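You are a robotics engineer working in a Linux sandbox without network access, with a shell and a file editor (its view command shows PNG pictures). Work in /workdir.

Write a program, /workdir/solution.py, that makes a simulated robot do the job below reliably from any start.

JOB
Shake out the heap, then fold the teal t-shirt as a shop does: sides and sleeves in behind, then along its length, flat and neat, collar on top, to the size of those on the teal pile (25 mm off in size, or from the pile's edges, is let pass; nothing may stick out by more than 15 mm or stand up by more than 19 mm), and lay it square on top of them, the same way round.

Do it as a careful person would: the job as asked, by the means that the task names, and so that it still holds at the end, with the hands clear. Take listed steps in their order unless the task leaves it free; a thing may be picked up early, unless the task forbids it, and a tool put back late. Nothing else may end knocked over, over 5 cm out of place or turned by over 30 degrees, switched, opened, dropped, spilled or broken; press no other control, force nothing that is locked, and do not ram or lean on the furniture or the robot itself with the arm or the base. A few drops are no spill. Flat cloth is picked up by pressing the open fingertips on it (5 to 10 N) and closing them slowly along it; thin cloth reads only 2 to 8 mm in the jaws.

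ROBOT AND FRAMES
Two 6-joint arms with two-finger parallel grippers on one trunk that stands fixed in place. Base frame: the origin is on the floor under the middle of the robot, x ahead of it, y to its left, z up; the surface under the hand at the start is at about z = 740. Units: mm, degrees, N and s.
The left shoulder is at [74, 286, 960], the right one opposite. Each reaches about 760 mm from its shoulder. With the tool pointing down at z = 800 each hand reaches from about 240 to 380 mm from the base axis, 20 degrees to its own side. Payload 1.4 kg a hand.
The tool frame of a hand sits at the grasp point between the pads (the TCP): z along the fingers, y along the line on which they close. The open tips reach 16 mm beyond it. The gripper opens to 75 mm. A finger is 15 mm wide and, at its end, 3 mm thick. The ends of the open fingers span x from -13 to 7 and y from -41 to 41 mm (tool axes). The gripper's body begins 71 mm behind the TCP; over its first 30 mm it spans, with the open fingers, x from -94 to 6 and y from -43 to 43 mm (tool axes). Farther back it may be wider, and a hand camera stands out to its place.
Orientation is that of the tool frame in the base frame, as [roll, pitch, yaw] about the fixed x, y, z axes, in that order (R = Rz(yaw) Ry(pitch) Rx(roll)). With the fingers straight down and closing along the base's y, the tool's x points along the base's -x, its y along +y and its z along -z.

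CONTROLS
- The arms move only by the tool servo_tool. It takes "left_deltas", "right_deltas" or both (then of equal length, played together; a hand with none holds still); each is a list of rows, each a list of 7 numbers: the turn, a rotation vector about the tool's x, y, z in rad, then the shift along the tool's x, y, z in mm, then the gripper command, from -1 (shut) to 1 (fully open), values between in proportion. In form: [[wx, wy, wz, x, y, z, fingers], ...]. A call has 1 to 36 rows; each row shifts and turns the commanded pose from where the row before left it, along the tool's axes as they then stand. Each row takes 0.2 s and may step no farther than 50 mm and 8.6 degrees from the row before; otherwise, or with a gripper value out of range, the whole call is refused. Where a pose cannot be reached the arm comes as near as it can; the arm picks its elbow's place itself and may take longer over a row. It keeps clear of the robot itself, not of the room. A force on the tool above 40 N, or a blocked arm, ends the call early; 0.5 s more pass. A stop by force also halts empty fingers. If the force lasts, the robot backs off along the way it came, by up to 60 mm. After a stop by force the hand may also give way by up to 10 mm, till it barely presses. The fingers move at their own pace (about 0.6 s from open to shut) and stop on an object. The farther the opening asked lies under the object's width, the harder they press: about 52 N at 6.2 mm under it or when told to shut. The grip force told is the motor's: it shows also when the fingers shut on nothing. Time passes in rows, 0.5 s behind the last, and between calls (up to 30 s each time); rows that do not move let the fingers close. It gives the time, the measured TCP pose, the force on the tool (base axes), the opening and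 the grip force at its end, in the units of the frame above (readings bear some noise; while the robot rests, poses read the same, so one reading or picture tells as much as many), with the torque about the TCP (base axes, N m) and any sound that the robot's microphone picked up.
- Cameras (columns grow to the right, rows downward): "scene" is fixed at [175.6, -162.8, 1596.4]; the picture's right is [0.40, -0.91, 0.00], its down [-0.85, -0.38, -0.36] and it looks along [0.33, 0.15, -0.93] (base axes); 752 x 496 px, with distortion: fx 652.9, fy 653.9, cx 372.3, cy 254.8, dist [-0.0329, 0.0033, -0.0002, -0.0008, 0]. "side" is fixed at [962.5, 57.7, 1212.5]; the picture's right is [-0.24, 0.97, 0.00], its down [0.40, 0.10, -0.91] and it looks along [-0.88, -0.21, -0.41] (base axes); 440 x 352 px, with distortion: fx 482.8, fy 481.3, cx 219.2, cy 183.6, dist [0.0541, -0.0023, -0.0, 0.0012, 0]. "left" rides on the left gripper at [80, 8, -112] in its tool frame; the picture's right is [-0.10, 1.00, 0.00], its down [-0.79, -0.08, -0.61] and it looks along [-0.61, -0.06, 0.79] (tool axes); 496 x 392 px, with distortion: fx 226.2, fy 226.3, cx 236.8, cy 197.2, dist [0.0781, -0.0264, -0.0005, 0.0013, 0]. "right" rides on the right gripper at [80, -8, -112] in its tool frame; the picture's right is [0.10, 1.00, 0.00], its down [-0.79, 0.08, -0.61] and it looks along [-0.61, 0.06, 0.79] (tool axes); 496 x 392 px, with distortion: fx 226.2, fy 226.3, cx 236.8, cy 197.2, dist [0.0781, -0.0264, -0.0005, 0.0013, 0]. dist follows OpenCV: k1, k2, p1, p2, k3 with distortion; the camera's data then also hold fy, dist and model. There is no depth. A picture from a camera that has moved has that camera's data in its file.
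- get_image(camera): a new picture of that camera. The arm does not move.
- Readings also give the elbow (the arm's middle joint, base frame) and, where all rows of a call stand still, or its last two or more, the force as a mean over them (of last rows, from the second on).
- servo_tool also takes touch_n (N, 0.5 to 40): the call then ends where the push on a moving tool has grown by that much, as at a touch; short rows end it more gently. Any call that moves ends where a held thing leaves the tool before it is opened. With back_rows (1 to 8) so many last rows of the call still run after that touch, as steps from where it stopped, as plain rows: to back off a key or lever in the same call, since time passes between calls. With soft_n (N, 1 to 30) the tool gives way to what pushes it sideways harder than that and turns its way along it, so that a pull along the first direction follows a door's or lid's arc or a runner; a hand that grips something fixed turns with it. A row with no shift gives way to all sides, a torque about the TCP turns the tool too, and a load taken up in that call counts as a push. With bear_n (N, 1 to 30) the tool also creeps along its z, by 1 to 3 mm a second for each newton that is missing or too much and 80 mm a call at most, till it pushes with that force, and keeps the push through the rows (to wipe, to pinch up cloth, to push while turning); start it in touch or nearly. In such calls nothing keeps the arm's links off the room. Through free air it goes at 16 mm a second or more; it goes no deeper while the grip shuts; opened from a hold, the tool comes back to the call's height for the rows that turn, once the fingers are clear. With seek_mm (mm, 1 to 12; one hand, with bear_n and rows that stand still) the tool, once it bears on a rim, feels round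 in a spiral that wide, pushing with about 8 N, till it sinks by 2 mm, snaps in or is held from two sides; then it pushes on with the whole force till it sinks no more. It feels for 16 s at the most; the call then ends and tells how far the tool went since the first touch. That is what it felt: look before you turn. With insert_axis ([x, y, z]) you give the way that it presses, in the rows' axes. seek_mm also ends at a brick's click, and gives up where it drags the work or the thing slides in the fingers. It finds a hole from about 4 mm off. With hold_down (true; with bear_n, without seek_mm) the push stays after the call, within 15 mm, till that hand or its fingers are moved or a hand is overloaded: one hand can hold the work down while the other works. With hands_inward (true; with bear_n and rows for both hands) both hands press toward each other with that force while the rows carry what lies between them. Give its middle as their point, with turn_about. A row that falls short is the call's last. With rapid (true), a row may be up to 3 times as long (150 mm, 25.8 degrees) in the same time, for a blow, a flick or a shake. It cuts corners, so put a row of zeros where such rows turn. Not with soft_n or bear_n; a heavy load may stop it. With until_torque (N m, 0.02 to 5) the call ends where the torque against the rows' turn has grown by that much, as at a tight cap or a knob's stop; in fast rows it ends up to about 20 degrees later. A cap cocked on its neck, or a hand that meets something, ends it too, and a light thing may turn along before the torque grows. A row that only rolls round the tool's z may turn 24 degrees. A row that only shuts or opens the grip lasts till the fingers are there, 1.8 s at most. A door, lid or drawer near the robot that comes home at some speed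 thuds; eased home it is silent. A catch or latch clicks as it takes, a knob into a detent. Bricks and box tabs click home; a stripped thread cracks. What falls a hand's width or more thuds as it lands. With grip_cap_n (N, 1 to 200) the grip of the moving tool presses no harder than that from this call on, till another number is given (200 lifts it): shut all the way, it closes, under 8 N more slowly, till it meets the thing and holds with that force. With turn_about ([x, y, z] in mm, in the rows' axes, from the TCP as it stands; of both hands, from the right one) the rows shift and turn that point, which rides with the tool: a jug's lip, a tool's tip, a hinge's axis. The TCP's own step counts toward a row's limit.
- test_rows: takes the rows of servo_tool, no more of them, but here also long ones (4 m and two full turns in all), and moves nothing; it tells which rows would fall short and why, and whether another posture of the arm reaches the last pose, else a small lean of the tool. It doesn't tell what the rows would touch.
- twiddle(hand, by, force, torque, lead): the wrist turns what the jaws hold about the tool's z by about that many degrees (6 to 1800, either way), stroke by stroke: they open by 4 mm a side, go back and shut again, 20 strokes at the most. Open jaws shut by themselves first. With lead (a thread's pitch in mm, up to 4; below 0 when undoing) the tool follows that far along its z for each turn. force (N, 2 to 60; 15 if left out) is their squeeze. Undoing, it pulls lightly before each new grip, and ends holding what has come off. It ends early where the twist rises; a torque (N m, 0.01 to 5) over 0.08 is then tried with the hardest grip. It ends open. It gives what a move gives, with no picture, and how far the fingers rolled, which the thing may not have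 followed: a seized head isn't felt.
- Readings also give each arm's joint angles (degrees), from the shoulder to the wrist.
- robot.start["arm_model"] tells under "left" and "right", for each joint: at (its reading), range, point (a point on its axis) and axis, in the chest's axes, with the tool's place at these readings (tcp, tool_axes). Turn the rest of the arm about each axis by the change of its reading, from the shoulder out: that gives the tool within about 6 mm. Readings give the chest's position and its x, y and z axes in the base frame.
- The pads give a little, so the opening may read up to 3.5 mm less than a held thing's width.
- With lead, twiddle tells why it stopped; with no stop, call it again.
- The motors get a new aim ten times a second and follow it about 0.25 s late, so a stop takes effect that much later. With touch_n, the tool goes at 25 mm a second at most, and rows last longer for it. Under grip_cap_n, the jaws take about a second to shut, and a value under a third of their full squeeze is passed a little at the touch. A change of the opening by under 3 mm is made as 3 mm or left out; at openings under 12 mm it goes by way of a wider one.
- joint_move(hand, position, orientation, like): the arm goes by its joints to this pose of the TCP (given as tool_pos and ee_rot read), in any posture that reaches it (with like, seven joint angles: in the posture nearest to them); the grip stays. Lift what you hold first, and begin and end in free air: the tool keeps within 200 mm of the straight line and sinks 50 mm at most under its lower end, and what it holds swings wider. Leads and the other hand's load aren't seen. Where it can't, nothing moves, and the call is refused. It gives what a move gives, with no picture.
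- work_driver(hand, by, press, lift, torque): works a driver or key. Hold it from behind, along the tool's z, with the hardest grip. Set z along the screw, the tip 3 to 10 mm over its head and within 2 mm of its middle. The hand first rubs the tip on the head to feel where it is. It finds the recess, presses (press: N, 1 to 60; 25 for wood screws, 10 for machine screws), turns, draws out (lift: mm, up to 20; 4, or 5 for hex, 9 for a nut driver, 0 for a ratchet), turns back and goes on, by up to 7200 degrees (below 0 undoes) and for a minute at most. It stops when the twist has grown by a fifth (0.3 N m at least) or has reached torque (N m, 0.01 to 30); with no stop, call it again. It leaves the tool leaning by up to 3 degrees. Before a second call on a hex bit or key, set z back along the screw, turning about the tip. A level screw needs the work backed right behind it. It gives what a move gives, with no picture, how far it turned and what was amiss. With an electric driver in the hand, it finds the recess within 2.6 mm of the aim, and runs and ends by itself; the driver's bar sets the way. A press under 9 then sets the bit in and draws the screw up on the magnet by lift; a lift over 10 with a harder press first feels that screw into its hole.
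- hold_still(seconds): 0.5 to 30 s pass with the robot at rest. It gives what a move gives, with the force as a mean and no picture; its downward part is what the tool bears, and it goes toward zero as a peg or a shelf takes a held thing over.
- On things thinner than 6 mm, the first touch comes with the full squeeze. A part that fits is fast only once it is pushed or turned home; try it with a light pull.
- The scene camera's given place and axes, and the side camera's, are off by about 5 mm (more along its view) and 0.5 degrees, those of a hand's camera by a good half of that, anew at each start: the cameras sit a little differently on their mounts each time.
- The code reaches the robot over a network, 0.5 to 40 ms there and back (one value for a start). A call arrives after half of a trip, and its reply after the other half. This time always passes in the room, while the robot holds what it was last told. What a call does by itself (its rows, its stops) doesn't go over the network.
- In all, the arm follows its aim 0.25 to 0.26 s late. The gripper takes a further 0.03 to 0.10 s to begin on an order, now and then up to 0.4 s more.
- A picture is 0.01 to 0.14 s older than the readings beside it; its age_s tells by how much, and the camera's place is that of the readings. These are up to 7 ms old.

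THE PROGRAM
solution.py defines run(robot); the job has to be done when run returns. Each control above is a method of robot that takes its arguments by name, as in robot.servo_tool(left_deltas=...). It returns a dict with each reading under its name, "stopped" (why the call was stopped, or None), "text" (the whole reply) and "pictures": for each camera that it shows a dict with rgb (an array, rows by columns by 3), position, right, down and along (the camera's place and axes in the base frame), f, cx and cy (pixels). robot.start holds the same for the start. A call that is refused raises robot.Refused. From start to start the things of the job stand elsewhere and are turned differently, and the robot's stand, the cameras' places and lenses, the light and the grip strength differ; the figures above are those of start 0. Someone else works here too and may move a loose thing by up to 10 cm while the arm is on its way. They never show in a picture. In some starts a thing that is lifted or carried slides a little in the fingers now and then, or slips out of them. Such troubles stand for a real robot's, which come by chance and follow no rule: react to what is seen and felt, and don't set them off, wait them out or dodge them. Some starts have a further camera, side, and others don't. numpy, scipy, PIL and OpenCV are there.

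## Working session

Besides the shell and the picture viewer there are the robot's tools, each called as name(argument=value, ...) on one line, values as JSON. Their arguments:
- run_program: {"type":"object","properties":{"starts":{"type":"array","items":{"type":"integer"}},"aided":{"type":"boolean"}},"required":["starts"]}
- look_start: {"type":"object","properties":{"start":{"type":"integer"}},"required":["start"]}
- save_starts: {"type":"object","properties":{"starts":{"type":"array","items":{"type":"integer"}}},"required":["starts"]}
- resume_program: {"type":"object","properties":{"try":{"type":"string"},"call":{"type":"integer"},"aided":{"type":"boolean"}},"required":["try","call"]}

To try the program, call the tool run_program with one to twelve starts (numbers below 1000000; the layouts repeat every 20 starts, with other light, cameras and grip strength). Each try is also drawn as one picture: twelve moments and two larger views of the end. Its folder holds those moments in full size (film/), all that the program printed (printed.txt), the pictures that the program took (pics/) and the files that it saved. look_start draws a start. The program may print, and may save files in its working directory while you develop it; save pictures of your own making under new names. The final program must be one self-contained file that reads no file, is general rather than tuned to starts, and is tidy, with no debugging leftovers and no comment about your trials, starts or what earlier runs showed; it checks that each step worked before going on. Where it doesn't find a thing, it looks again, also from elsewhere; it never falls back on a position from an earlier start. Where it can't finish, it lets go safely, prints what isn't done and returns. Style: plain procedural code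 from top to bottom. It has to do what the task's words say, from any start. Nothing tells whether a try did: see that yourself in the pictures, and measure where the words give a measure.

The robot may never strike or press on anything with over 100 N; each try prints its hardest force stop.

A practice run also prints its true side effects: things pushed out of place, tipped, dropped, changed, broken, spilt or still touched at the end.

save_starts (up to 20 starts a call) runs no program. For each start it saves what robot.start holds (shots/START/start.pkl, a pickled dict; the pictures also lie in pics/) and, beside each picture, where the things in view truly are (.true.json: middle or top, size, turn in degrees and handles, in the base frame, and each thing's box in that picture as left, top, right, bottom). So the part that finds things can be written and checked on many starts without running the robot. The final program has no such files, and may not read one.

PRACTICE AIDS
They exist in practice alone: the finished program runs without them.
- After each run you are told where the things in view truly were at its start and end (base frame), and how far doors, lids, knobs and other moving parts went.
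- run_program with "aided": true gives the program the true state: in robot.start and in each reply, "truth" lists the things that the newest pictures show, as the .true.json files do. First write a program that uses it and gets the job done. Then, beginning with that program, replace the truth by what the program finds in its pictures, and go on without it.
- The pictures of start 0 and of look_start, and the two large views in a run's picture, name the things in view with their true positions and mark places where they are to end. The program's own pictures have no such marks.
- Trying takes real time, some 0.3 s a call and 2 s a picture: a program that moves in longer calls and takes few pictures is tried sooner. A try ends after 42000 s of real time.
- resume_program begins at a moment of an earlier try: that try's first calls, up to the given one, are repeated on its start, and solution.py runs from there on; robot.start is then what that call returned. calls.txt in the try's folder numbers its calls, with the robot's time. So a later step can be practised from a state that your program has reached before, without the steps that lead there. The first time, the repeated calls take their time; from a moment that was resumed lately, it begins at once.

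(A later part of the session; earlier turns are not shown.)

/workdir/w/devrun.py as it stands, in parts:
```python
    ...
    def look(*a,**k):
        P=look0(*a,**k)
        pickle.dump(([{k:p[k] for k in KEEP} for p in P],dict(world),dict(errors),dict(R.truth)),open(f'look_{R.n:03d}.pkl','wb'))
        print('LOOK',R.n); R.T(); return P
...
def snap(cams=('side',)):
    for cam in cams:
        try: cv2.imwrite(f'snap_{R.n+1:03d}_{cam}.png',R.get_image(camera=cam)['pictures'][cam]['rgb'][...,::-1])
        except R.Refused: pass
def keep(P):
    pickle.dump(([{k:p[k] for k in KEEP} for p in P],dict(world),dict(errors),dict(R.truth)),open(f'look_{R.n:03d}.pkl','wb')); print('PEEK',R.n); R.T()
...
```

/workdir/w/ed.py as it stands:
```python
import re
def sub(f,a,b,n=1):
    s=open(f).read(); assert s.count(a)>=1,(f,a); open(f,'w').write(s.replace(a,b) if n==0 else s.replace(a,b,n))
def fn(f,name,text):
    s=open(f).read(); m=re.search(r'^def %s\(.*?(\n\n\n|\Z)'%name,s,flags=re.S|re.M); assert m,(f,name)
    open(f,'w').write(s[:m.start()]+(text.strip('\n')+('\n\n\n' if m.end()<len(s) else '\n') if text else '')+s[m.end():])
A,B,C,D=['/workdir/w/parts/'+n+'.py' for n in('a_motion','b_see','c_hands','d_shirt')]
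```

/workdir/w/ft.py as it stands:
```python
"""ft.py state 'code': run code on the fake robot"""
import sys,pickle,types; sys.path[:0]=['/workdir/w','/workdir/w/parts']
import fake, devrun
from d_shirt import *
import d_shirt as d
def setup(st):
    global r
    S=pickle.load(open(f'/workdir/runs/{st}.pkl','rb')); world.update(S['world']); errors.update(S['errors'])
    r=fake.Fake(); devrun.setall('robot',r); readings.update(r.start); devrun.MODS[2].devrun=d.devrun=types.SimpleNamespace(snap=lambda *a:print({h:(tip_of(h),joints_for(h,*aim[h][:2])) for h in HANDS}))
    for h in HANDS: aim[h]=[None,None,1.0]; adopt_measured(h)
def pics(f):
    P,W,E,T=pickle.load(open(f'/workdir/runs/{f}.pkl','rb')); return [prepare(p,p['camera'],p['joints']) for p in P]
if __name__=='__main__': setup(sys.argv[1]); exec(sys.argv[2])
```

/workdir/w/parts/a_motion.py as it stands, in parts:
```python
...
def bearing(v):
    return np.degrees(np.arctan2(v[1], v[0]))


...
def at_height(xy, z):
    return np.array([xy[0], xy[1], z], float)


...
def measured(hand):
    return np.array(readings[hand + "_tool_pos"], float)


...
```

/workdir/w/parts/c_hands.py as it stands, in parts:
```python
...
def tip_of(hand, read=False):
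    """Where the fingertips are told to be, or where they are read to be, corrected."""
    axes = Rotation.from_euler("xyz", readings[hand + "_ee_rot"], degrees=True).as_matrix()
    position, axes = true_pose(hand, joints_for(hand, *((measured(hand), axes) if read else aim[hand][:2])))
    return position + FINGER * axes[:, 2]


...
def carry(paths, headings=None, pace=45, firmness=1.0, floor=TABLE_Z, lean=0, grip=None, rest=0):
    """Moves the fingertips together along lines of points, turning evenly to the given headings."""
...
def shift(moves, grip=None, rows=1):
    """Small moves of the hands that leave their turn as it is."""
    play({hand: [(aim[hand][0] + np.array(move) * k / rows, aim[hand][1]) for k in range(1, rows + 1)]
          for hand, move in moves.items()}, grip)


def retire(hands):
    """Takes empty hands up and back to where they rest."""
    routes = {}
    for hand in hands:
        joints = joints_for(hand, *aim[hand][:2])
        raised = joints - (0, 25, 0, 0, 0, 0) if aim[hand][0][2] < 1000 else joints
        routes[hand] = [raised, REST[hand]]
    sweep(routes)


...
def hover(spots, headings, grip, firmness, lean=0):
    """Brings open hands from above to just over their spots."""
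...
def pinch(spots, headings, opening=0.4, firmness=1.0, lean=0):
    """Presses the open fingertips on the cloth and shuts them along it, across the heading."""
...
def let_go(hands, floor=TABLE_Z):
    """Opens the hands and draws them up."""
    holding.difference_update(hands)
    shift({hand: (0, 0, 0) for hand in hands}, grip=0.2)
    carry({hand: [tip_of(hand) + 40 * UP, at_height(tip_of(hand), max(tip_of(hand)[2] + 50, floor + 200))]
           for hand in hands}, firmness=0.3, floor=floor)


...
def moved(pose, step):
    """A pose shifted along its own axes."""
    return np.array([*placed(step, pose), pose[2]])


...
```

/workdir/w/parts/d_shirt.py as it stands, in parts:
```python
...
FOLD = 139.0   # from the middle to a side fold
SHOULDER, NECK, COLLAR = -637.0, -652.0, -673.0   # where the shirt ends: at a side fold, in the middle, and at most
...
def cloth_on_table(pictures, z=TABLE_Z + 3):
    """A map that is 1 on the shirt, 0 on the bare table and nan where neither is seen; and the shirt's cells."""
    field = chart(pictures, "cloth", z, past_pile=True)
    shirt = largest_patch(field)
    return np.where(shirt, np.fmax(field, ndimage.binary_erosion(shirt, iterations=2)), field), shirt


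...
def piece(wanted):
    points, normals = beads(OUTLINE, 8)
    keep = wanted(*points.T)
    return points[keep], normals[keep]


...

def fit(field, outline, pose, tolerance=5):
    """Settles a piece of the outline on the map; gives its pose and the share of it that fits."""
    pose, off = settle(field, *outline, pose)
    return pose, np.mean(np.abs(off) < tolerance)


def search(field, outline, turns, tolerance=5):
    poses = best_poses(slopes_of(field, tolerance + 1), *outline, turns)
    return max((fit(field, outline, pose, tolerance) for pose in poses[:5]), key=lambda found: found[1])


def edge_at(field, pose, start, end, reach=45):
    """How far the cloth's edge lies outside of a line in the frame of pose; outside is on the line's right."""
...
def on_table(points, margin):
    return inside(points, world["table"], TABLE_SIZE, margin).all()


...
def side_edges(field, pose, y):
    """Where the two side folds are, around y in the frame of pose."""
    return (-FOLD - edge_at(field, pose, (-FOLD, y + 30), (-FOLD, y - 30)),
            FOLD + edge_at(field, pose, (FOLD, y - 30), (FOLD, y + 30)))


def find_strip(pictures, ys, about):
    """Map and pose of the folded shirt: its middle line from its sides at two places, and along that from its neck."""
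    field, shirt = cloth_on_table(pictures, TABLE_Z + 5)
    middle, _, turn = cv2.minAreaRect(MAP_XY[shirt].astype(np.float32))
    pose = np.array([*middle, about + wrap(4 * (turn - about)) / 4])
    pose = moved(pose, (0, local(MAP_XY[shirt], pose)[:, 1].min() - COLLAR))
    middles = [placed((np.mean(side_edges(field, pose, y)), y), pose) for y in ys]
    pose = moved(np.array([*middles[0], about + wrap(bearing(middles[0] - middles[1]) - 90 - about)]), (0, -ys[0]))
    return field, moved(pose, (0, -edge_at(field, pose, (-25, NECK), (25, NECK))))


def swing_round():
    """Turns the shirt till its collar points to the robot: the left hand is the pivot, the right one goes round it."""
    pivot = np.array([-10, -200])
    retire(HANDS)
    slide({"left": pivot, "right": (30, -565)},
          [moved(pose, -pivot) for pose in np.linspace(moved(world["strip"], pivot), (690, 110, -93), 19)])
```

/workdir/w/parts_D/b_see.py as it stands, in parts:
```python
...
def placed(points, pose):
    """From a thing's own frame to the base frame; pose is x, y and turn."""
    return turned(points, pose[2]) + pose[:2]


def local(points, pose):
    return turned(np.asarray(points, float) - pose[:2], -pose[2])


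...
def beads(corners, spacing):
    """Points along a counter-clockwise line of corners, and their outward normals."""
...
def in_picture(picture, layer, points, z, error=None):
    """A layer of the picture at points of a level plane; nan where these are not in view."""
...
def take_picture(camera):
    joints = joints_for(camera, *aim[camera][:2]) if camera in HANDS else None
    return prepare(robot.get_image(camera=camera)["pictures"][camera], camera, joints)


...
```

View /workdir/w/o.png

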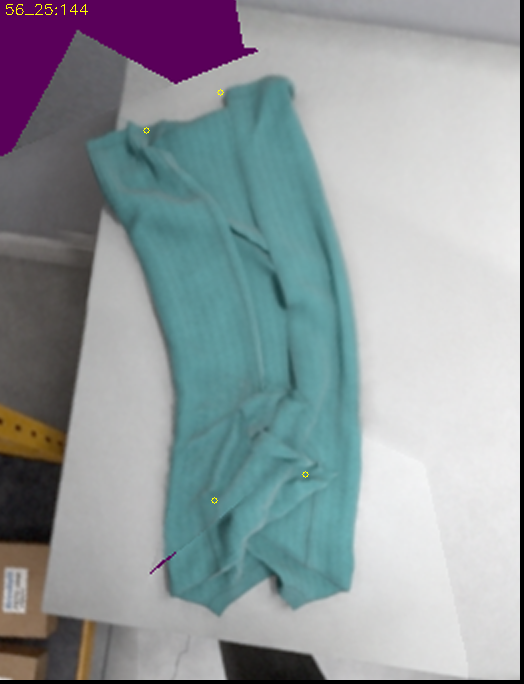

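```bash
cd /workdir; python3 - <<'E'
import sys; sys.path.insert(0,'w')
from ed import *
fn(C,'slide','''
def slide(spots, poses, heading, opening):
    """Slides cloth through poses under the fingertips; the spots and the heading are in its own frame."""
    def pressed(some):
        return {hand: [at_height(placed(spot, pose), TABLE_Z - 7) for pose in some] for hand, spot in spots.items()}

    hover({hand: placed(spot, poses[0]) for hand, spot in spots.items()}, dict.fromkeys(spots, poses[0][2] + heading), opening, 3)
    carry(pressed(poses[:1]), pace=15, firmness=3)
    spots = {hand: local(tip_of(hand, read=True)[:2], poses[0]) for hand in spots}
    carry(pressed(poses[1:]), dict.fromkeys(spots, poses[-1][2] + heading), 28, 3)
    shift({hand: at_height(placed(spot, poses[-1]) - tip_of(hand, read=True)[:2], 0) for hand, spot in spots.items()}, rows=2)
    ease_off(spots)
    carry({hand: [tip_of(hand) + z * UP for z in (50, 180)] for hand in spots})
    retire(spots)
''')
sub(C,'def retire(','''def ease_off(hands):
    """Takes the push off hands that press on the table, so that they do not spring aside when they rise."""
    shift({hand: measured(hand) - aim[hand][0] for hand in hands}, rows=2)


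def retire(''')
fn(D,'swing_round','''
def near_edge(y):
    """Where the table begins, at this distance to the side."""
    return next(x for x in range(100, 600) if on_table((x, y), 0))


def swing_round():
    """Draws the collar end round over the table till it points to the robot."""
    pivot = np.array([0, -200])
    goal = (max(250, near_edge(160) + 12) + pivot[1] - SHOULDER, 35, -92)
    retire(HANDS)
    slide({"right": (-70, -580)}, [moved(pose, -pivot) for pose in np.linspace(moved(world["strip"], pivot), goal, 10)], 60, -0.2)


def find_chest(pictures):
    """The map of the cloth, and the shirt's pose as its collar end shows it."""
    field, _ = cloth_on_table(pictures, TABLE_Z + 5)
    pose, share = search(field, CHEST_END, range(-111, -68, 3), 8)
    middles = [placed((np.mean(side_edges(field, pose, y)), y), pose) for y in (-450, -590)]
    pose = moved(np.array([*middles[1], bearing(middles[0] - middles[1]) - 90]), (0, 590))
    print("chest", pose, share)
    return field, pose


def fold_length():
    """Rolls the chest over onto the hem's half, so low that the sleeves cannot drop out.

    The arms are too short for one stroke: between strokes they press down and draw the whole shirt nearer."""
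    def path(pose, steps, narrower=0):
        return {hand: [at_height(placed((-SIDE[hand] * (lane - narrower), y), pose), TABLE_Z + z) for y, z in steps]
                for hand in HANDS}

    def go(pose, *steps, narrower=0):
        carry(path(pose, steps, narrower), {hand: pose[2] + 90 - 90 * SIDE[hand] for hand in HANDS}, 25, lean=27)
        devrun.snap(("side", "scene"))

    def middle():
        return np.mean([tip_of(hand, read=True)[:2] for hand in HANDS], axis=0)

    def draw_nearer(pose, y, by):
        go(pose, (y, -4), narrower=4)
        before = middle()
        go(moved(pose, by), (y, -4), narrower=4)
        ease_off(HANDS)
        return pose + (*(middle() - before), 0)

    def level(pose, x):
        return local((x, middle()[1]), pose)[1]

    field, chest = find_chest(look())
    lane = np.ptp(side_edges(field, chest, -590)) / 2 - 14
    ends = {hand: SHOULDER - edge_at(field, chest, (-SIDE[hand] * (lane - 6) - 8, SHOULDER), (-SIDE[hand] * (lane - 6) + 8, SHOULDER))
            for hand in HANDS}
    print("lane", lane, ends)
    pinch({hand: placed((-SIDE[hand] * lane, ends[hand] + 2), chest) for hand in HANDS},
          {hand: chest[2] + 90 - 90 * SIDE[hand] for hand in HANDS}, 0.2, 3, 27)
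    y = level(chest, 590)
    go(chest, (SHOULDER + 25, 30), (SHOULDER + 65, 52), (y, 52))
    chest = draw_nearer(chest, y, (-45, -220))
    picture = take_picture("scene")
    devrun.keep([picture])
    hem, share = search(in_picture(picture, "cloth", MAP_XY, TABLE_Z + 8), HEM_END, range(-111, -56, 3), 10)
    waist = placed((0, y), chest)
    print("hem", hem, share, bearing(hem[:2] - waist) - 90, chest)
    hem[2] = bearing(hem[:2] - waist) - 90
    y = level(hem, 595)
    go(hem, (local(middle(), hem)[1] + 10, 45), (y, 60))
    hem = draw_nearer(hem, y, (0, y - PAST_HEM - 20))
    go(hem, (y - 10, 70), (PAST_HEM - 24, 120), (PAST_HEM - 8, 70), (PAST_HEM, 25))
    holding.clear()
    shift(dict.fromkeys(HANDS, (0, 0, 0)), grip=0.2)
    devrun.snap(("side", "scene"))
    let_go(HANDS)
    retire(HANDS)
''')
fn(D,'find_strip','')
sub(D,'''

def fit(''','''# The two ends of the shirt once its sides are folded in.
CHEST_END = tuple(map(np.vstack, zip(piece(lambda x, y: (np.abs(x) < FOLD) & (y < -600)),
                                     beads(np.array([(-FOLD, -450), (-FOLD, SHOULDER)]), 8),
                                     beads(np.array([(FOLD, SHOULDER), (FOLD, -450)]), 8))))
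HEM_END = beads(np.array([(FOLD, -170), (FOLD, 0), (-FOLD, 0), (-FOLD, -170)]), 8)
PAST_HEM = 42.0   # how far beyond the hem the shoulders are laid


def fit(''')
E
python3 w/ft.py 046_start25/st/128 '
swing_round(); P=pics("048_start25/look_150"); d.look=lambda:P
import json
j=json.load(open([f for f in sorted(__import__("glob").glob("/workdir/runs/053_start25/pics/*scene.json"))][2])); print(j.keys())
' ; ls runs/053_start25/pics | head -20
```

```text
dict_keys(['position', 'right', 'down', 'along', 'f', 'cx', 'cy', 'fy', 'dist', 'model', 'age_s'])
180_side.json
180_side.png
181_scene.json
181_scene.png
183_side.json
183_side.png
184_scene.json
184_scene.png
186_side.json
186_side.png
187_scene.json
187_scene.png
189_side.json
189_side.png
190_scene.json
190_scene.png
192_side.json
192_side.png
193_scene.json
193_scene.png
```

```bash
cd /workdir && wc -l w/parts/*.py && cat w/parts/a_motion.py
```

```text
  175 w/parts/a_motion.py
  299 w/parts/b_see.py
  232 w/parts/c_hands.py
  365 w/parts/d_shirt.py
 1071 total
import re

import cv2
import numpy as np
from scipy import ndimage
from scipy.optimize import least_squares
from scipy.spatial.transform import Rotation

TABLE_Z = 740.0
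HANDS = ("left", "right")
SIDE = {"left": 1.0, "right": -1.0}
UP = np.array([0.0, 0.0, 1.0])

# Joint ranges that are used (turntable, shoulder, elbow, wrist pitch, wrist yaw, roll).
JOINT_LOW = np.array([-100, -80, 27, -84, -80, -115.0])
JOINT_HIGH = np.array([100, 112, 160, 85, 80, 115.0])
REST = {"left": (-8, -10, 85, 75, 0, 0), "right": (0, -10, 85, 75, 0, 0)}

robot = None
aim = {}        # hand -> [position, rotation, grip], as last commanded
readings = {}   # the newest readings
holding = set()   # the hands that hold cloth
# How things truly stand against their readings. For a hand: the six joints' offsets (degrees) and the
# arm's shift (mm); then, for every camera, its turn (degrees) and shift (mm) on its mount.
errors = {"left": np.zeros(15), "right": np.zeros(15), "scene": np.zeros(6)}


class Trouble(Exception):
    """A step did not work; the hands let go and the job is looked at anew."""


# ---------------------------------------------------------------- arm geometry

def unit(degrees):
    return np.array([np.cos(np.radians(degrees)), np.sin(np.radians(degrees))])


def bearing(v):
    return np.degrees(np.arctan2(v[1], v[0]))


def wrap(degrees):
    return (degrees + 180) % 360 - 180


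def at_height(xy, z):
    return np.array([xy[0], xy[1], z], float)


def shoulder(hand):
    return np.array([60.0, 300.0 * SIDE[hand], 960.0])


def reach(hand, spot):
    return np.linalg.norm(spot - shoulder(hand)[:2], axis=-1)


def tool_axes(heading, tilt):
    """Fingers down, swung up by tilt towards heading; the jaws close level and across it."""
    h, t = np.broadcast_arrays(np.radians(heading), np.radians(tilt))
    z = np.stack([np.sin(t) * np.cos(h), np.sin(t) * np.sin(h), -np.cos(t)], -1)
    y = np.stack([-np.sin(h), np.cos(h), np.zeros(h.shape)], -1)
    return np.stack([np.cross(y, z), y, z], -1)


def joints_for(hand, position, axes):
    """Joint angles for one pose, or for a stack of poses."""
    x, z = axes[..., 0], axes[..., 2]
    wrist = position - 166.2 * z - 44.4 * x - shoulder(hand)
    turn = np.arctan2(wrist[..., 1], wrist[..., 0])
    out = np.stack([np.cos(turn), np.sin(turn), np.zeros(turn.shape)], -1)
    yaw = np.arcsin(np.clip((z * np.cross(UP, out)).sum(-1), -1, 1))
    pitch = (np.arctan2((z * out).sum(-1), z[..., 2]) + np.pi / 2) % (2 * np.pi) - np.pi / 2
    r = np.hypot(wrist[..., 0], wrist[..., 1]) - 20 - 74 * np.sin(pitch)
    h = wrist[..., 2] - 74 * np.cos(pitch)
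    bend = np.arccos(np.clip((r * r + h * h - 264 ** 2 - 252.3 ** 2) / (2 * 264 * 252.3), -1, 1))
    lift = np.arctan2(r, h) - np.arctan2(252.3 * np.sin(bend), 264 + 252.3 * np.cos(bend))
    elbow = bend + np.radians(13.76)
    x0 = np.cos(pitch)[..., None] * out - np.sin(pitch)[..., None] * UP
    roll = np.arctan2((x * np.cross(z, x0)).sum(-1), (x * x0).sum(-1))
    return np.degrees(np.stack([turn, lift, elbow, pitch - lift - elbow, yaw, roll], -1))


def pose_for(hand, joints):
    """The pose for one set of joint angles, or for a stack of them."""
    turn, lift, elbow, wrist_pitch, yaw, roll = np.split(np.radians(joints), 6, -1)
    out = np.cos(turn) * (1, 0, 0) + np.sin(turn) * (0, 1, 0)
    pitch = lift + elbow + wrist_pitch
    upper, fore, last, x0 = (np.sin(a) * out + np.cos(a) * UP
                             for a in (lift, lift + elbow - np.radians(13.76), pitch, pitch + np.pi / 2))
    wrist = shoulder(hand) + 20 * out + 264 * upper + 252.3 * fore + 74 * last
    z = np.cos(yaw) * last + np.sin(yaw) * np.cross(UP, out)
    x = np.cos(roll) * x0 + np.sin(roll) * np.cross(z, x0)
    return wrist + 166.2 * z + 44.4 * x, np.stack([x, np.cross(z, x), z], -1)


def arm_shift(hand, error):
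    """The arms are set up so that the joints' offsets do not move a hand that points down straight ahead."""
    ahead = np.array([0, 20, 108, 52, 0, 0.0])
    return error[6:9] + pose_for(hand, ahead)[0] - pose_for(hand, ahead + error[:6])[0]


def true_pose(hand, joints, error=None):
    error = errors[hand] if error is None else error
    position, axes = pose_for(hand, joints + error[:6])
    return position + arm_shift(hand, error), axes


def true_joints(hand, position, axes):
    """The joint readings at which the tool truly has this pose."""
    return joints_for(hand, position - arm_shift(hand, errors[hand]), axes) - errors[hand][:6]


def in_range(joints):
    return ((joints >= JOINT_LOW) & (joints <= JOINT_HIGH)).all(-1)


# ---------------------------------------------------------------- moving

def measured(hand):
    return np.array(readings[hand + "_tool_pos"], float)


def adopt_measured(hand):
    aim[hand][0] = measured(hand)
    aim[hand][1] = Rotation.from_euler("xyz", readings[hand + "_ee_rot"], degrees=True).as_matrix()


def play(poses, grip=None):
    """Runs the hands through their poses, one a row, and checks that they got there."""
    done = 0
    while done < len(next(iter(poses.values()))):
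        deltas = {}
        for hand, path in poses.items():
            rows = []
            for position, axes in path[done:done + 36]:
                last_position, last_axes, last_grip = aim[hand]
                aim[hand] = [position, axes, last_grip if grip is None or hand in holding else grip]
                rows.append([*Rotation.from_matrix(last_axes.T @ axes).as_rotvec(),
                             *(last_axes.T @ (position - last_position)), aim[hand][2]])
            deltas[hand + "_deltas"] = np.array(rows, float).tolist()
        steps = np.vstack(list(deltas.values()))
        rapid = bool(np.linalg.norm(steps[:, 3:6], axis=1).max() > 49
                     or np.linalg.norm(steps[:, :3], axis=1).max() > np.radians(8.4))
        reply = robot.servo_tool(rapid=rapid, **deltas)
        readings.update(reply)
        short = re.search(r"out of reach\D*(\d+)", reply["text"])   # such a row is the call's last
        done += int(short[1]) if short else len(rows)
        missed = max(np.linalg.norm(measured(hand) - path[done - 1][0]) for hand, path in poses.items())
        if reply["stopped"] or short or missed > 70:
            for hand in poses:
                adopt_measured(hand)
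            if reply["stopped"] or missed > 40:
                raise Trouble(reply["stopped"] or "an arm fell short of its aim")
        for hand in holding:
            if readings[hand + "_grip_width"] < 0.5:
                raise Trouble(f"the {hand} hand has lost the cloth")


def sweep(routes, pace=100, grip=None, rest=0):
    """Moves the hands together through lists of joint angles, at most pace mm a row."""
    current = {hand: joints_for(hand, *aim[hand][:2]) for hand in routes}
    poses = {hand: [] for hand in routes}
    for leg in zip(*routes.values()):
        goal = dict(zip(routes, np.array(leg, float)))
        count = 1
        for hand in routes:
            samples = [pose_for(hand, q) for q in np.linspace(current[hand], goal[hand], 7)]
            for (p0, r0), (p1, r1) in zip(samples, samples[1:]):
                turn = np.degrees(Rotation.from_matrix(r0.T @ r1).magnitude())
                count = max(count, int(np.ceil(6 * max(np.linalg.norm(p1 - p0) / pace, turn / 20))))
        for hand in routes:
            poses[hand] += [pose_for(hand, q) for q in np.linspace(current[hand], goal[hand], count + 1)[1:]]
        current = goal
    play({hand: path + path[-1:] * rest for hand, path in poses.items()}, grip)
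```

```bash
cd /workdir && cat w/parts/b_see.py
```

```text
from a_motion import *
# ---------------------------------------------------------------- outlines on the table

TABLE_SIZE = (800.0, 1400.0)
BOARD_SIZE = (392.0, 322.0)
PILE_SIZE = (372.0, 286.0)
PILE_Z = TABLE_Z + 47
# Landmarks: their size, the layer of a picture that shows their edge, its height and its least step.
TABLE = {"table": (TABLE_SIZE, "light", TABLE_Z, 0.12)}
BOARD = {"board": (BOARD_SIZE, "wood", TABLE_Z + 5, 0.35)}

# The map of the table top: cell size, and the place of every cell.
CELL = 2.5
MAP_ORIGIN = np.array([50.0, -1000.0])
MAP_XY = MAP_ORIGIN + CELL * np.moveaxis(np.mgrid[:440, :640], 0, -1)


def rectangle(length, width):
    return np.array([(-1, -1), (1, -1), (1, 1), (-1, 1), (-1, -1)]) * (length / 2, width / 2)


def turned(points, degrees):
    c, s = unit(degrees)
    return np.asarray(points, float) @ np.array([[c, s], [-s, c]])


def placed(points, pose):
    """From a thing's own frame to the base frame; pose is x, y and turn."""
    return turned(points, pose[2]) + pose[:2]


def local(points, pose):
    return turned(np.asarray(points, float) - pose[:2], -pose[2])


def inside(points, pose, size, margin=0):
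    return (np.abs(local(points, pose)) < np.array(size) / 2 - margin).all(-1)


def beads(corners, spacing):
    """Points along a counter-clockwise line of corners, and their outward normals."""
    points, normals = [], []
    for a, b in zip(corners[:-1], corners[1:]):
        length = np.linalg.norm(b - a)
        count = max(1, round(length / spacing))
        points += [a + (b - a) * (k + 0.5) / count for k in range(count)]
        normals += [turned((b - a) / length, -90)] * count
    return np.array(points), np.array(normals)


def on_map(field, points):
    cells = (np.asarray(points, float) - MAP_ORIGIN) / CELL
    return ndimage.map_coordinates(np.asarray(field, np.float32), np.moveaxis(cells, -1, 0).reshape(2, -1),
                                   order=1).reshape(cells.shape[:-1])


def slopes_of(field, band):
    """The field's gradient on a map of half the size, smoothed over band mm; nan counts as no slope."""
    slopes = np.gradient(cv2.GaussianBlur(np.asarray(field, np.float32), (5, 5), 1)[::2, ::2])
    return np.array([cv2.GaussianBlur(np.nan_to_num(slope), (0, 0), band / CELL / 2) for slope in slopes])


def best_poses(slopes, points, normals, turns):
    """For each turn, the place where a field falls off most across the outline; best first."""
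    shape = (384, 480)
    spectra = np.fft.rfft2(slopes, shape)
    found = []
    for turn in turns:
        cells = np.round(turned(points, turn) / (2 * CELL)).astype(int) % shape
        kernel = np.zeros((2, *shape), np.float32)
        np.add.at(kernel, (slice(None), *cells.T), -turned(normals, turn).T)
        score = np.fft.irfft2((spectra * np.fft.rfft2(kernel).conj()).sum(0), shape)
        score = score[:slopes.shape[1], :slopes.shape[2]]
        cell = np.unravel_index(score.argmax(), score.shape)
        found.append((score[cell], np.array([*(MAP_ORIGIN + 2 * CELL * np.array(cell)), turn])))
    return [pose for _, pose in sorted(found, key=lambda item: -item[0])]


def edge_offsets(value_at, points, normals, reach, least):
    """How far along each normal the value falls most steeply; nan where it does not."""
    steps = np.arange(-reach - 4, reach + 4.01, 1.0)
    values = value_at(points[:, None] + normals[:, None] * steps[:, None])
    falls = ndimage.gaussian_filter1d(values[:, :-8] - values[:, 8:], 1.5, axis=1)
    best = np.nan_to_num(falls).argmax(1)
    sure = (falls[np.arange(len(best)), best] > least) & (best > 0) & (best < falls.shape[1] - 1)
    return np.where(sure, steps[best + 4], np.nan)


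def settle(field, points, normals, pose, reaches=(25, 12, 8)):
    """Draws an outline onto the field's edge; gives the pose and what is left at each point."""
    def offsets(reach):
        return edge_offsets(lambda p: on_map(field, p), placed(points, pose), turned(normals, pose[2]), reach, 0.3)

    pose = np.array(pose, float)
    for reach in reaches:
        off = offsets(reach)
        sure = np.isfinite(off)
        if sure.sum() < 5:
            break
        across = turned(normals[sure], pose[2])
        goal = placed(points[sure], pose) + across * off[sure, None]
        pose = pose + least_squares(
            lambda step: np.r_[((placed(points[sure], pose + step) - goal) * across).sum(1), 0.05 * step],
            np.zeros(3), loss="cauchy", f_scale=reach / 3).x
    return pose, offsets(30)


# ---------------------------------------------------------------- seeing

# Two postures of both arms; their four pictures cover the part of the table that is in reach.
VIEWS = ({"left": (2, 25, 79, 71, -43, -100), "right": (52, -2, 91, 74, -28, -106)},
         {"left": (-55, 3, 69, 79, 37, 110), "right": (-16, 24, 60, 82, -24, -110)})
# Lower views, like the stances of the work, that serve to calibrate the arms: left x, y, heading, tilt.
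NEAR_VIEWS = ((300, 300, 0, 0), (600, 300, 0, 30), (300, 200, 60, 0), (350, 330, -70, 0))
# What the shut gripper hides of its own camera's picture, in focal lengths from the centre.
GRIPPER_SHADOW = np.array([(-0.08, -0.22), (0.08, -0.22), (0.38, 0.22), (0.44, 0.41), (0.86, 0.45),
                           (0.86, 1.5), (-0.86, 1.5), (-0.86, 0.45), (-0.44, 0.41), (-0.38, 0.22)])
BEAM = (160.0, 440.0, 900.0)   # how far the robot's own beam reaches ahead, sideways and up

# How large each part of a camera's error is likely to be.
HAND_SPREAD = np.array([0.5, 0.5, 0.5, 3.5, 1.5, 3.5, 2.5, 2.5, 2.5, 0.3, 0.3, 0.3, 2, 2, 2.5])
SPREAD = {"left": HAND_SPREAD, "right": HAND_SPREAD, "scene": np.array([0.35, 0.35, 0.35, 3.5, 3.5, 3.5])}

world = {}   # the poses of the table, the board and the pile, as last seen


def prepare(picture, camera, joints=None):
    """Adds to a picture its brightness, tealness and woodness, and how far each pixel is from its rims."""
    rgb = picture["rgb"].astype(np.float32)
    clear = np.ones(rgb.shape[:2], np.uint8)
    if camera in HANDS:
        shadow = GRIPPER_SHADOW * picture["f"] + (picture["cx"], picture["cy"])
        cv2.fillPoly(clear, [shadow.round().astype(np.int32)], 0)
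    bright, spread = rgb.mean(2), np.ptp(rgb, axis=2)
    plain = (clear > 0) & (spread < 0.35 * bright)
    white = np.median(rgb[plain & (bright >= np.percentile(bright[plain], 60))], axis=0)
    red, green, blue = np.moveaxis(cv2.GaussianBlur(rgb / white, (0, 0), 0.6), -1, 0)
    light = np.log((red + green + blue) / 3 + 0.05)
    teal = np.clip((np.minimum(green, 1.15 * blue) - red) / (green + red + 0.08) / 0.27, 0, 1)
    return {**picture, "camera": camera, "joints": joints,
            "colour": np.dstack([red, green, blue]),
            "light": light, "teal": teal,
            "cloth": np.where((teal < 0.4) & (light < -1.1), np.float32("nan"), teal),
            "wood": np.clip((red - blue) / (red + blue + 0.15) / 0.27, 0, 1),
            "clear": cv2.distanceTransform(np.pad(clear, 1), cv2.DIST_L2, 3)[1:-1, 1:-1]}


def eye(picture, error=None):
    """True place and axes of the camera that took a picture."""
    camera = picture["camera"]
    error = errors[camera] if error is None else error
    place, axes = np.array(picture["position"]), np.array([picture["right"], picture["down"], picture["along"]]).T
    if camera in HANDS:
        read_tool, read_axes = pose_for(camera, picture["joints"])
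        true_tool, true_axes = true_pose(camera, picture["joints"], error)
        turn = true_axes @ read_axes.T
        place, axes = true_tool + turn @ (place - read_tool), turn @ axes
    return place + axes @ error[-3:], axes @ cv2.Rodrigues(np.radians(error[-6:-3]))[0]


def in_picture(picture, layer, points, z, error=None):
    """A layer of the picture at points of a level plane; nan where these are not in view."""
    place, axes = eye(picture, error)
    rays = (points - place[:2]) @ axes[:2] + (z - place[2]) * axes[2]
    x, y = np.moveaxis(np.clip(rays[..., :2] / np.maximum(rays[..., 2:], 1), -1.4, 1.4), -1, 0)
    k1, k2, p1, p2, k3 = picture["dist"]
    r2 = x * x + y * y
    scale = 1 + k1 * r2 + k2 * r2 ** 2 + k3 * r2 ** 3
    u = (picture["f"] * (x * scale + 2 * p1 * x * y + p2 * (r2 + 2 * x * x)) + picture["cx"]).astype(np.float32)
    v = (picture["fy"] * (y * scale + p1 * (r2 + 2 * y * y) + 2 * p2 * x * y) + picture["cy"]).astype(np.float32)
    passing = place[:2] + (points - place[:2]) * (place[2] - BEAM[2]) / (place[2] - z)
    hidden = (passing[..., 0] < BEAM[0]) & (np.abs(passing[..., 1]) < BEAM[1])
    values = cv2.remap(picture[layer], u, v, cv2.INTER_LINEAR)
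    values[hidden | (r2 > 1.95) | (cv2.remap(picture["clear"], u, v, cv2.INTER_LINEAR) < 2)] = np.nan
    return values


def chart(pictures, layer, z, past_pile=False):
    """Maps a layer at height z, each cell mostly from the picture that sees it best; nan where none does."""
    total, weights = 0, 0
    for picture in pictures:
        place, _ = eye(picture)
        slant = np.linalg.norm(MAP_XY - place[:2], axis=-1) / (place[2] - z)
        margin = np.nan_to_num(in_picture(picture, "clear", MAP_XY, z))
        values = in_picture(picture, layer, MAP_XY, z)
        weight = np.minimum(margin / 15, 1) ** 2 / (0.4 + slant ** 2) ** 4
        if past_pile:
            for height in (z, PILE_Z):
                passing = place[:2] + (MAP_XY - place[:2]) * (place[2] - height) / (place[2] - z)
                weight *= ~inside(passing, world["board"], BOARD_SIZE, -5)
        weight = (weight[..., None] if values.ndim == 3 else weight) * np.isfinite(values)
        total, weights = total + weight * np.nan_to_num(values), weights + weight
    return (total / np.where(weights > 1e-8, weights, np.nan)).astype(np.float32)


def sightings(picture, landmarks, reach):
    """Rays to where a picture shows the landmarks' edges, with the points of the edges that they belong to."""
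    place, axes = eye(picture)
    for name, (size, layer, z, least) in landmarks.items():
        points, normals = beads(rectangle(*size), 12)
        where, across = placed(points, world[name]), turned(normals, world[name][2])
        off = edge_offsets(lambda p: in_picture(picture, layer, p, z), where, across, reach, least)
        rays = np.c_[where + across * off[:, None], np.full(len(off), z)] - place
        pixel = np.maximum((rays ** 2).sum(1) / (place[2] - z) / 230, 1.2)
        shaded = (normals[:, 0] > 0.5) & (name == "table")   # the wall's shadow blurs the far edge
        sure = pixel < 9
        yield name, z, rays[sure] @ axes, points[sure], normals[sure], (pixel + 12 * shaded)[sure]


def align(pictures, landmarks, reaches, cameras=()):
    """Adjusts the landmarks' poses, and these cameras' errors, till all pictures agree on the landmarks' edges."""
    unknowns = {**{camera: errors[camera] for camera in cameras}, **{name: world[name] for name in landmarks}}
    state = np.concatenate(list(unknowns.values()))
    cuts = np.cumsum([len(value) for value in unknowns.values()])[:-1]
    prior = np.diag(np.concatenate([SPREAD[camera] ** -2 for camera in cameras] + [np.zeros(3 * len(landmarks))]))

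    def misfit(values):
        trial, terms = dict(zip(unknowns, np.split(values, cuts))), []
        for picture, edges in zip(pictures, seen):
            place, axes = eye(picture, trial.get(picture["camera"]))
            for name, z, rays, points, normals, pixel in edges:
                rays = rays @ axes.T
                hits = place[:2] + rays[:, :2] * (z - place[2]) / rays[:, 2:]
                terms.append(((local(hits, trial[name]) - points) * normals).sum(1) / pixel)
        return np.concatenate(terms)

    for reach in reaches:
        seen = [list(sightings(picture, landmarks, reach)) for picture in pictures]
        off = misfit(state)
        slopes = np.array([misfit(state + nudge) - off for nudge in 0.01 * np.eye(len(state))]).T / 0.01
        step = np.zeros(len(state))
        for tolerance in np.geomspace(reach / 3, max(0.5, reach / 12), 12):
            weighted = slopes.T * 0.3 / tolerance ** 2 / (1 + ((off + slopes @ step) / tolerance) ** 2)
            step = -np.linalg.solve(weighted @ slopes + prior + 1e-3 * np.eye(len(state)),
                                    weighted @ off + prior @ state)
        state = state + step
        for name, value in zip(unknowns, np.split(state, cuts)):
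            (errors if name in errors else world)[name] = value


def best_wrist(pictures, landmarks):
    """Tries all likely offsets of a wrist and gives those that show the landmarks' edges best."""
    trials = np.mgrid[-9:9.1:1, -4:4.1:1, -10:10.1:1.25].reshape(3, -1).T @ np.eye(3, len(HAND_SPREAD), 3)
    oddness = ((trials / HAND_SPREAD) ** 2).sum(1)
    trials, score = trials[oddness < 10], -oddness[oddness < 10] / 4
    for name, (size, layer, z, least) in landmarks.items():
        points, normals = beads(rectangle(*size), 25)
        where, across = placed(points, world[name]), turned(normals, world[name][2])
        line = where[:, None] + across[:, None] * np.array([-35, -12, 12])[:, None]
        for index, trial in enumerate(trials):
            for picture in pictures:
                deep, inside, outside = in_picture(picture, layer, line, z, trial).T
                score[index] += np.nansum(np.clip((inside - outside) / least, 0, 2) * (deep > outside))
    return trials[score.argmax()]


def calibrate(high, low):
    """Finds the table, the board, and how the arms and cameras truly stand against their readings."""
    slopes = sum(slopes_of(in_picture(picture, "light", MAP_XY, TABLE_Z), 20) for picture in high)
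    world["table"] = best_poses(slopes, *beads(rectangle(*TABLE_SIZE), 20), range(-30, 31, 2))[0]
    align(high, TABLE, (80, 60, 40, 20), errors)
    slopes = sum(slopes_of(in_picture(picture, "teal", MAP_XY, PILE_Z), 15) for picture in high)
    world["board"] = best_poses(slopes, *beads(rectangle(*PILE_SIZE), 10), range(-44, 45, 2))[0]
    align(high, TABLE | BOARD, (35, 20), errors)
    for hand in HANDS:
        errors[hand] = best_wrist([picture for picture in high if picture["camera"] == hand], TABLE | BOARD)
    align(high + low, TABLE | BOARD, (30, 25, 20, 12, 8, 6, 6), errors)


def find_board(pictures):
    wood = np.where(inside(MAP_XY, world["table"], TABLE_SIZE, -40), chart(pictures, "wood", TABLE_Z + 5), np.nan)
    world["board"] = best_poses(slopes_of(wood, 5), *beads(rectangle(*BOARD_SIZE), 10), range(-44, 45, 2))[0]
    align(pictures, BOARD, (15, 8, 6))


def take_picture(camera):
    joints = joints_for(camera, *aim[camera][:2]) if camera in HANDS else None
    return prepare(robot.get_image(camera=camera)["pictures"][camera], camera, joints)


def look(hands=HANDS):
    """Pictures of the table from above, by the cameras of these empty hands."""
    pictures = []
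    for view in VIEWS:
        sweep({hand: [view[hand]] for hand in hands}, grip=-1, rest=1)
        pictures += [take_picture(hand) for hand in hands]
    sweep({hand: [REST[hand]] for hand in hands})
    return pictures


def find_bearings():
    """Looks from above and from nearby, and calibrates by what is seen."""
    high, low = [take_picture("scene")] + look(), []
    for x, y, heading, tilt in NEAR_VIEWS:
        sweep({hand: [joints_for(hand, np.array([x, y * SIDE[hand], 940.0]), tool_axes(heading * SIDE[hand], tilt))]
               for hand in HANDS}, rest=1)
        low += [take_picture(hand) for hand in HANDS]
    sweep({hand: [REST[hand]] for hand in HANDS})
    calibrate(high, low)
```

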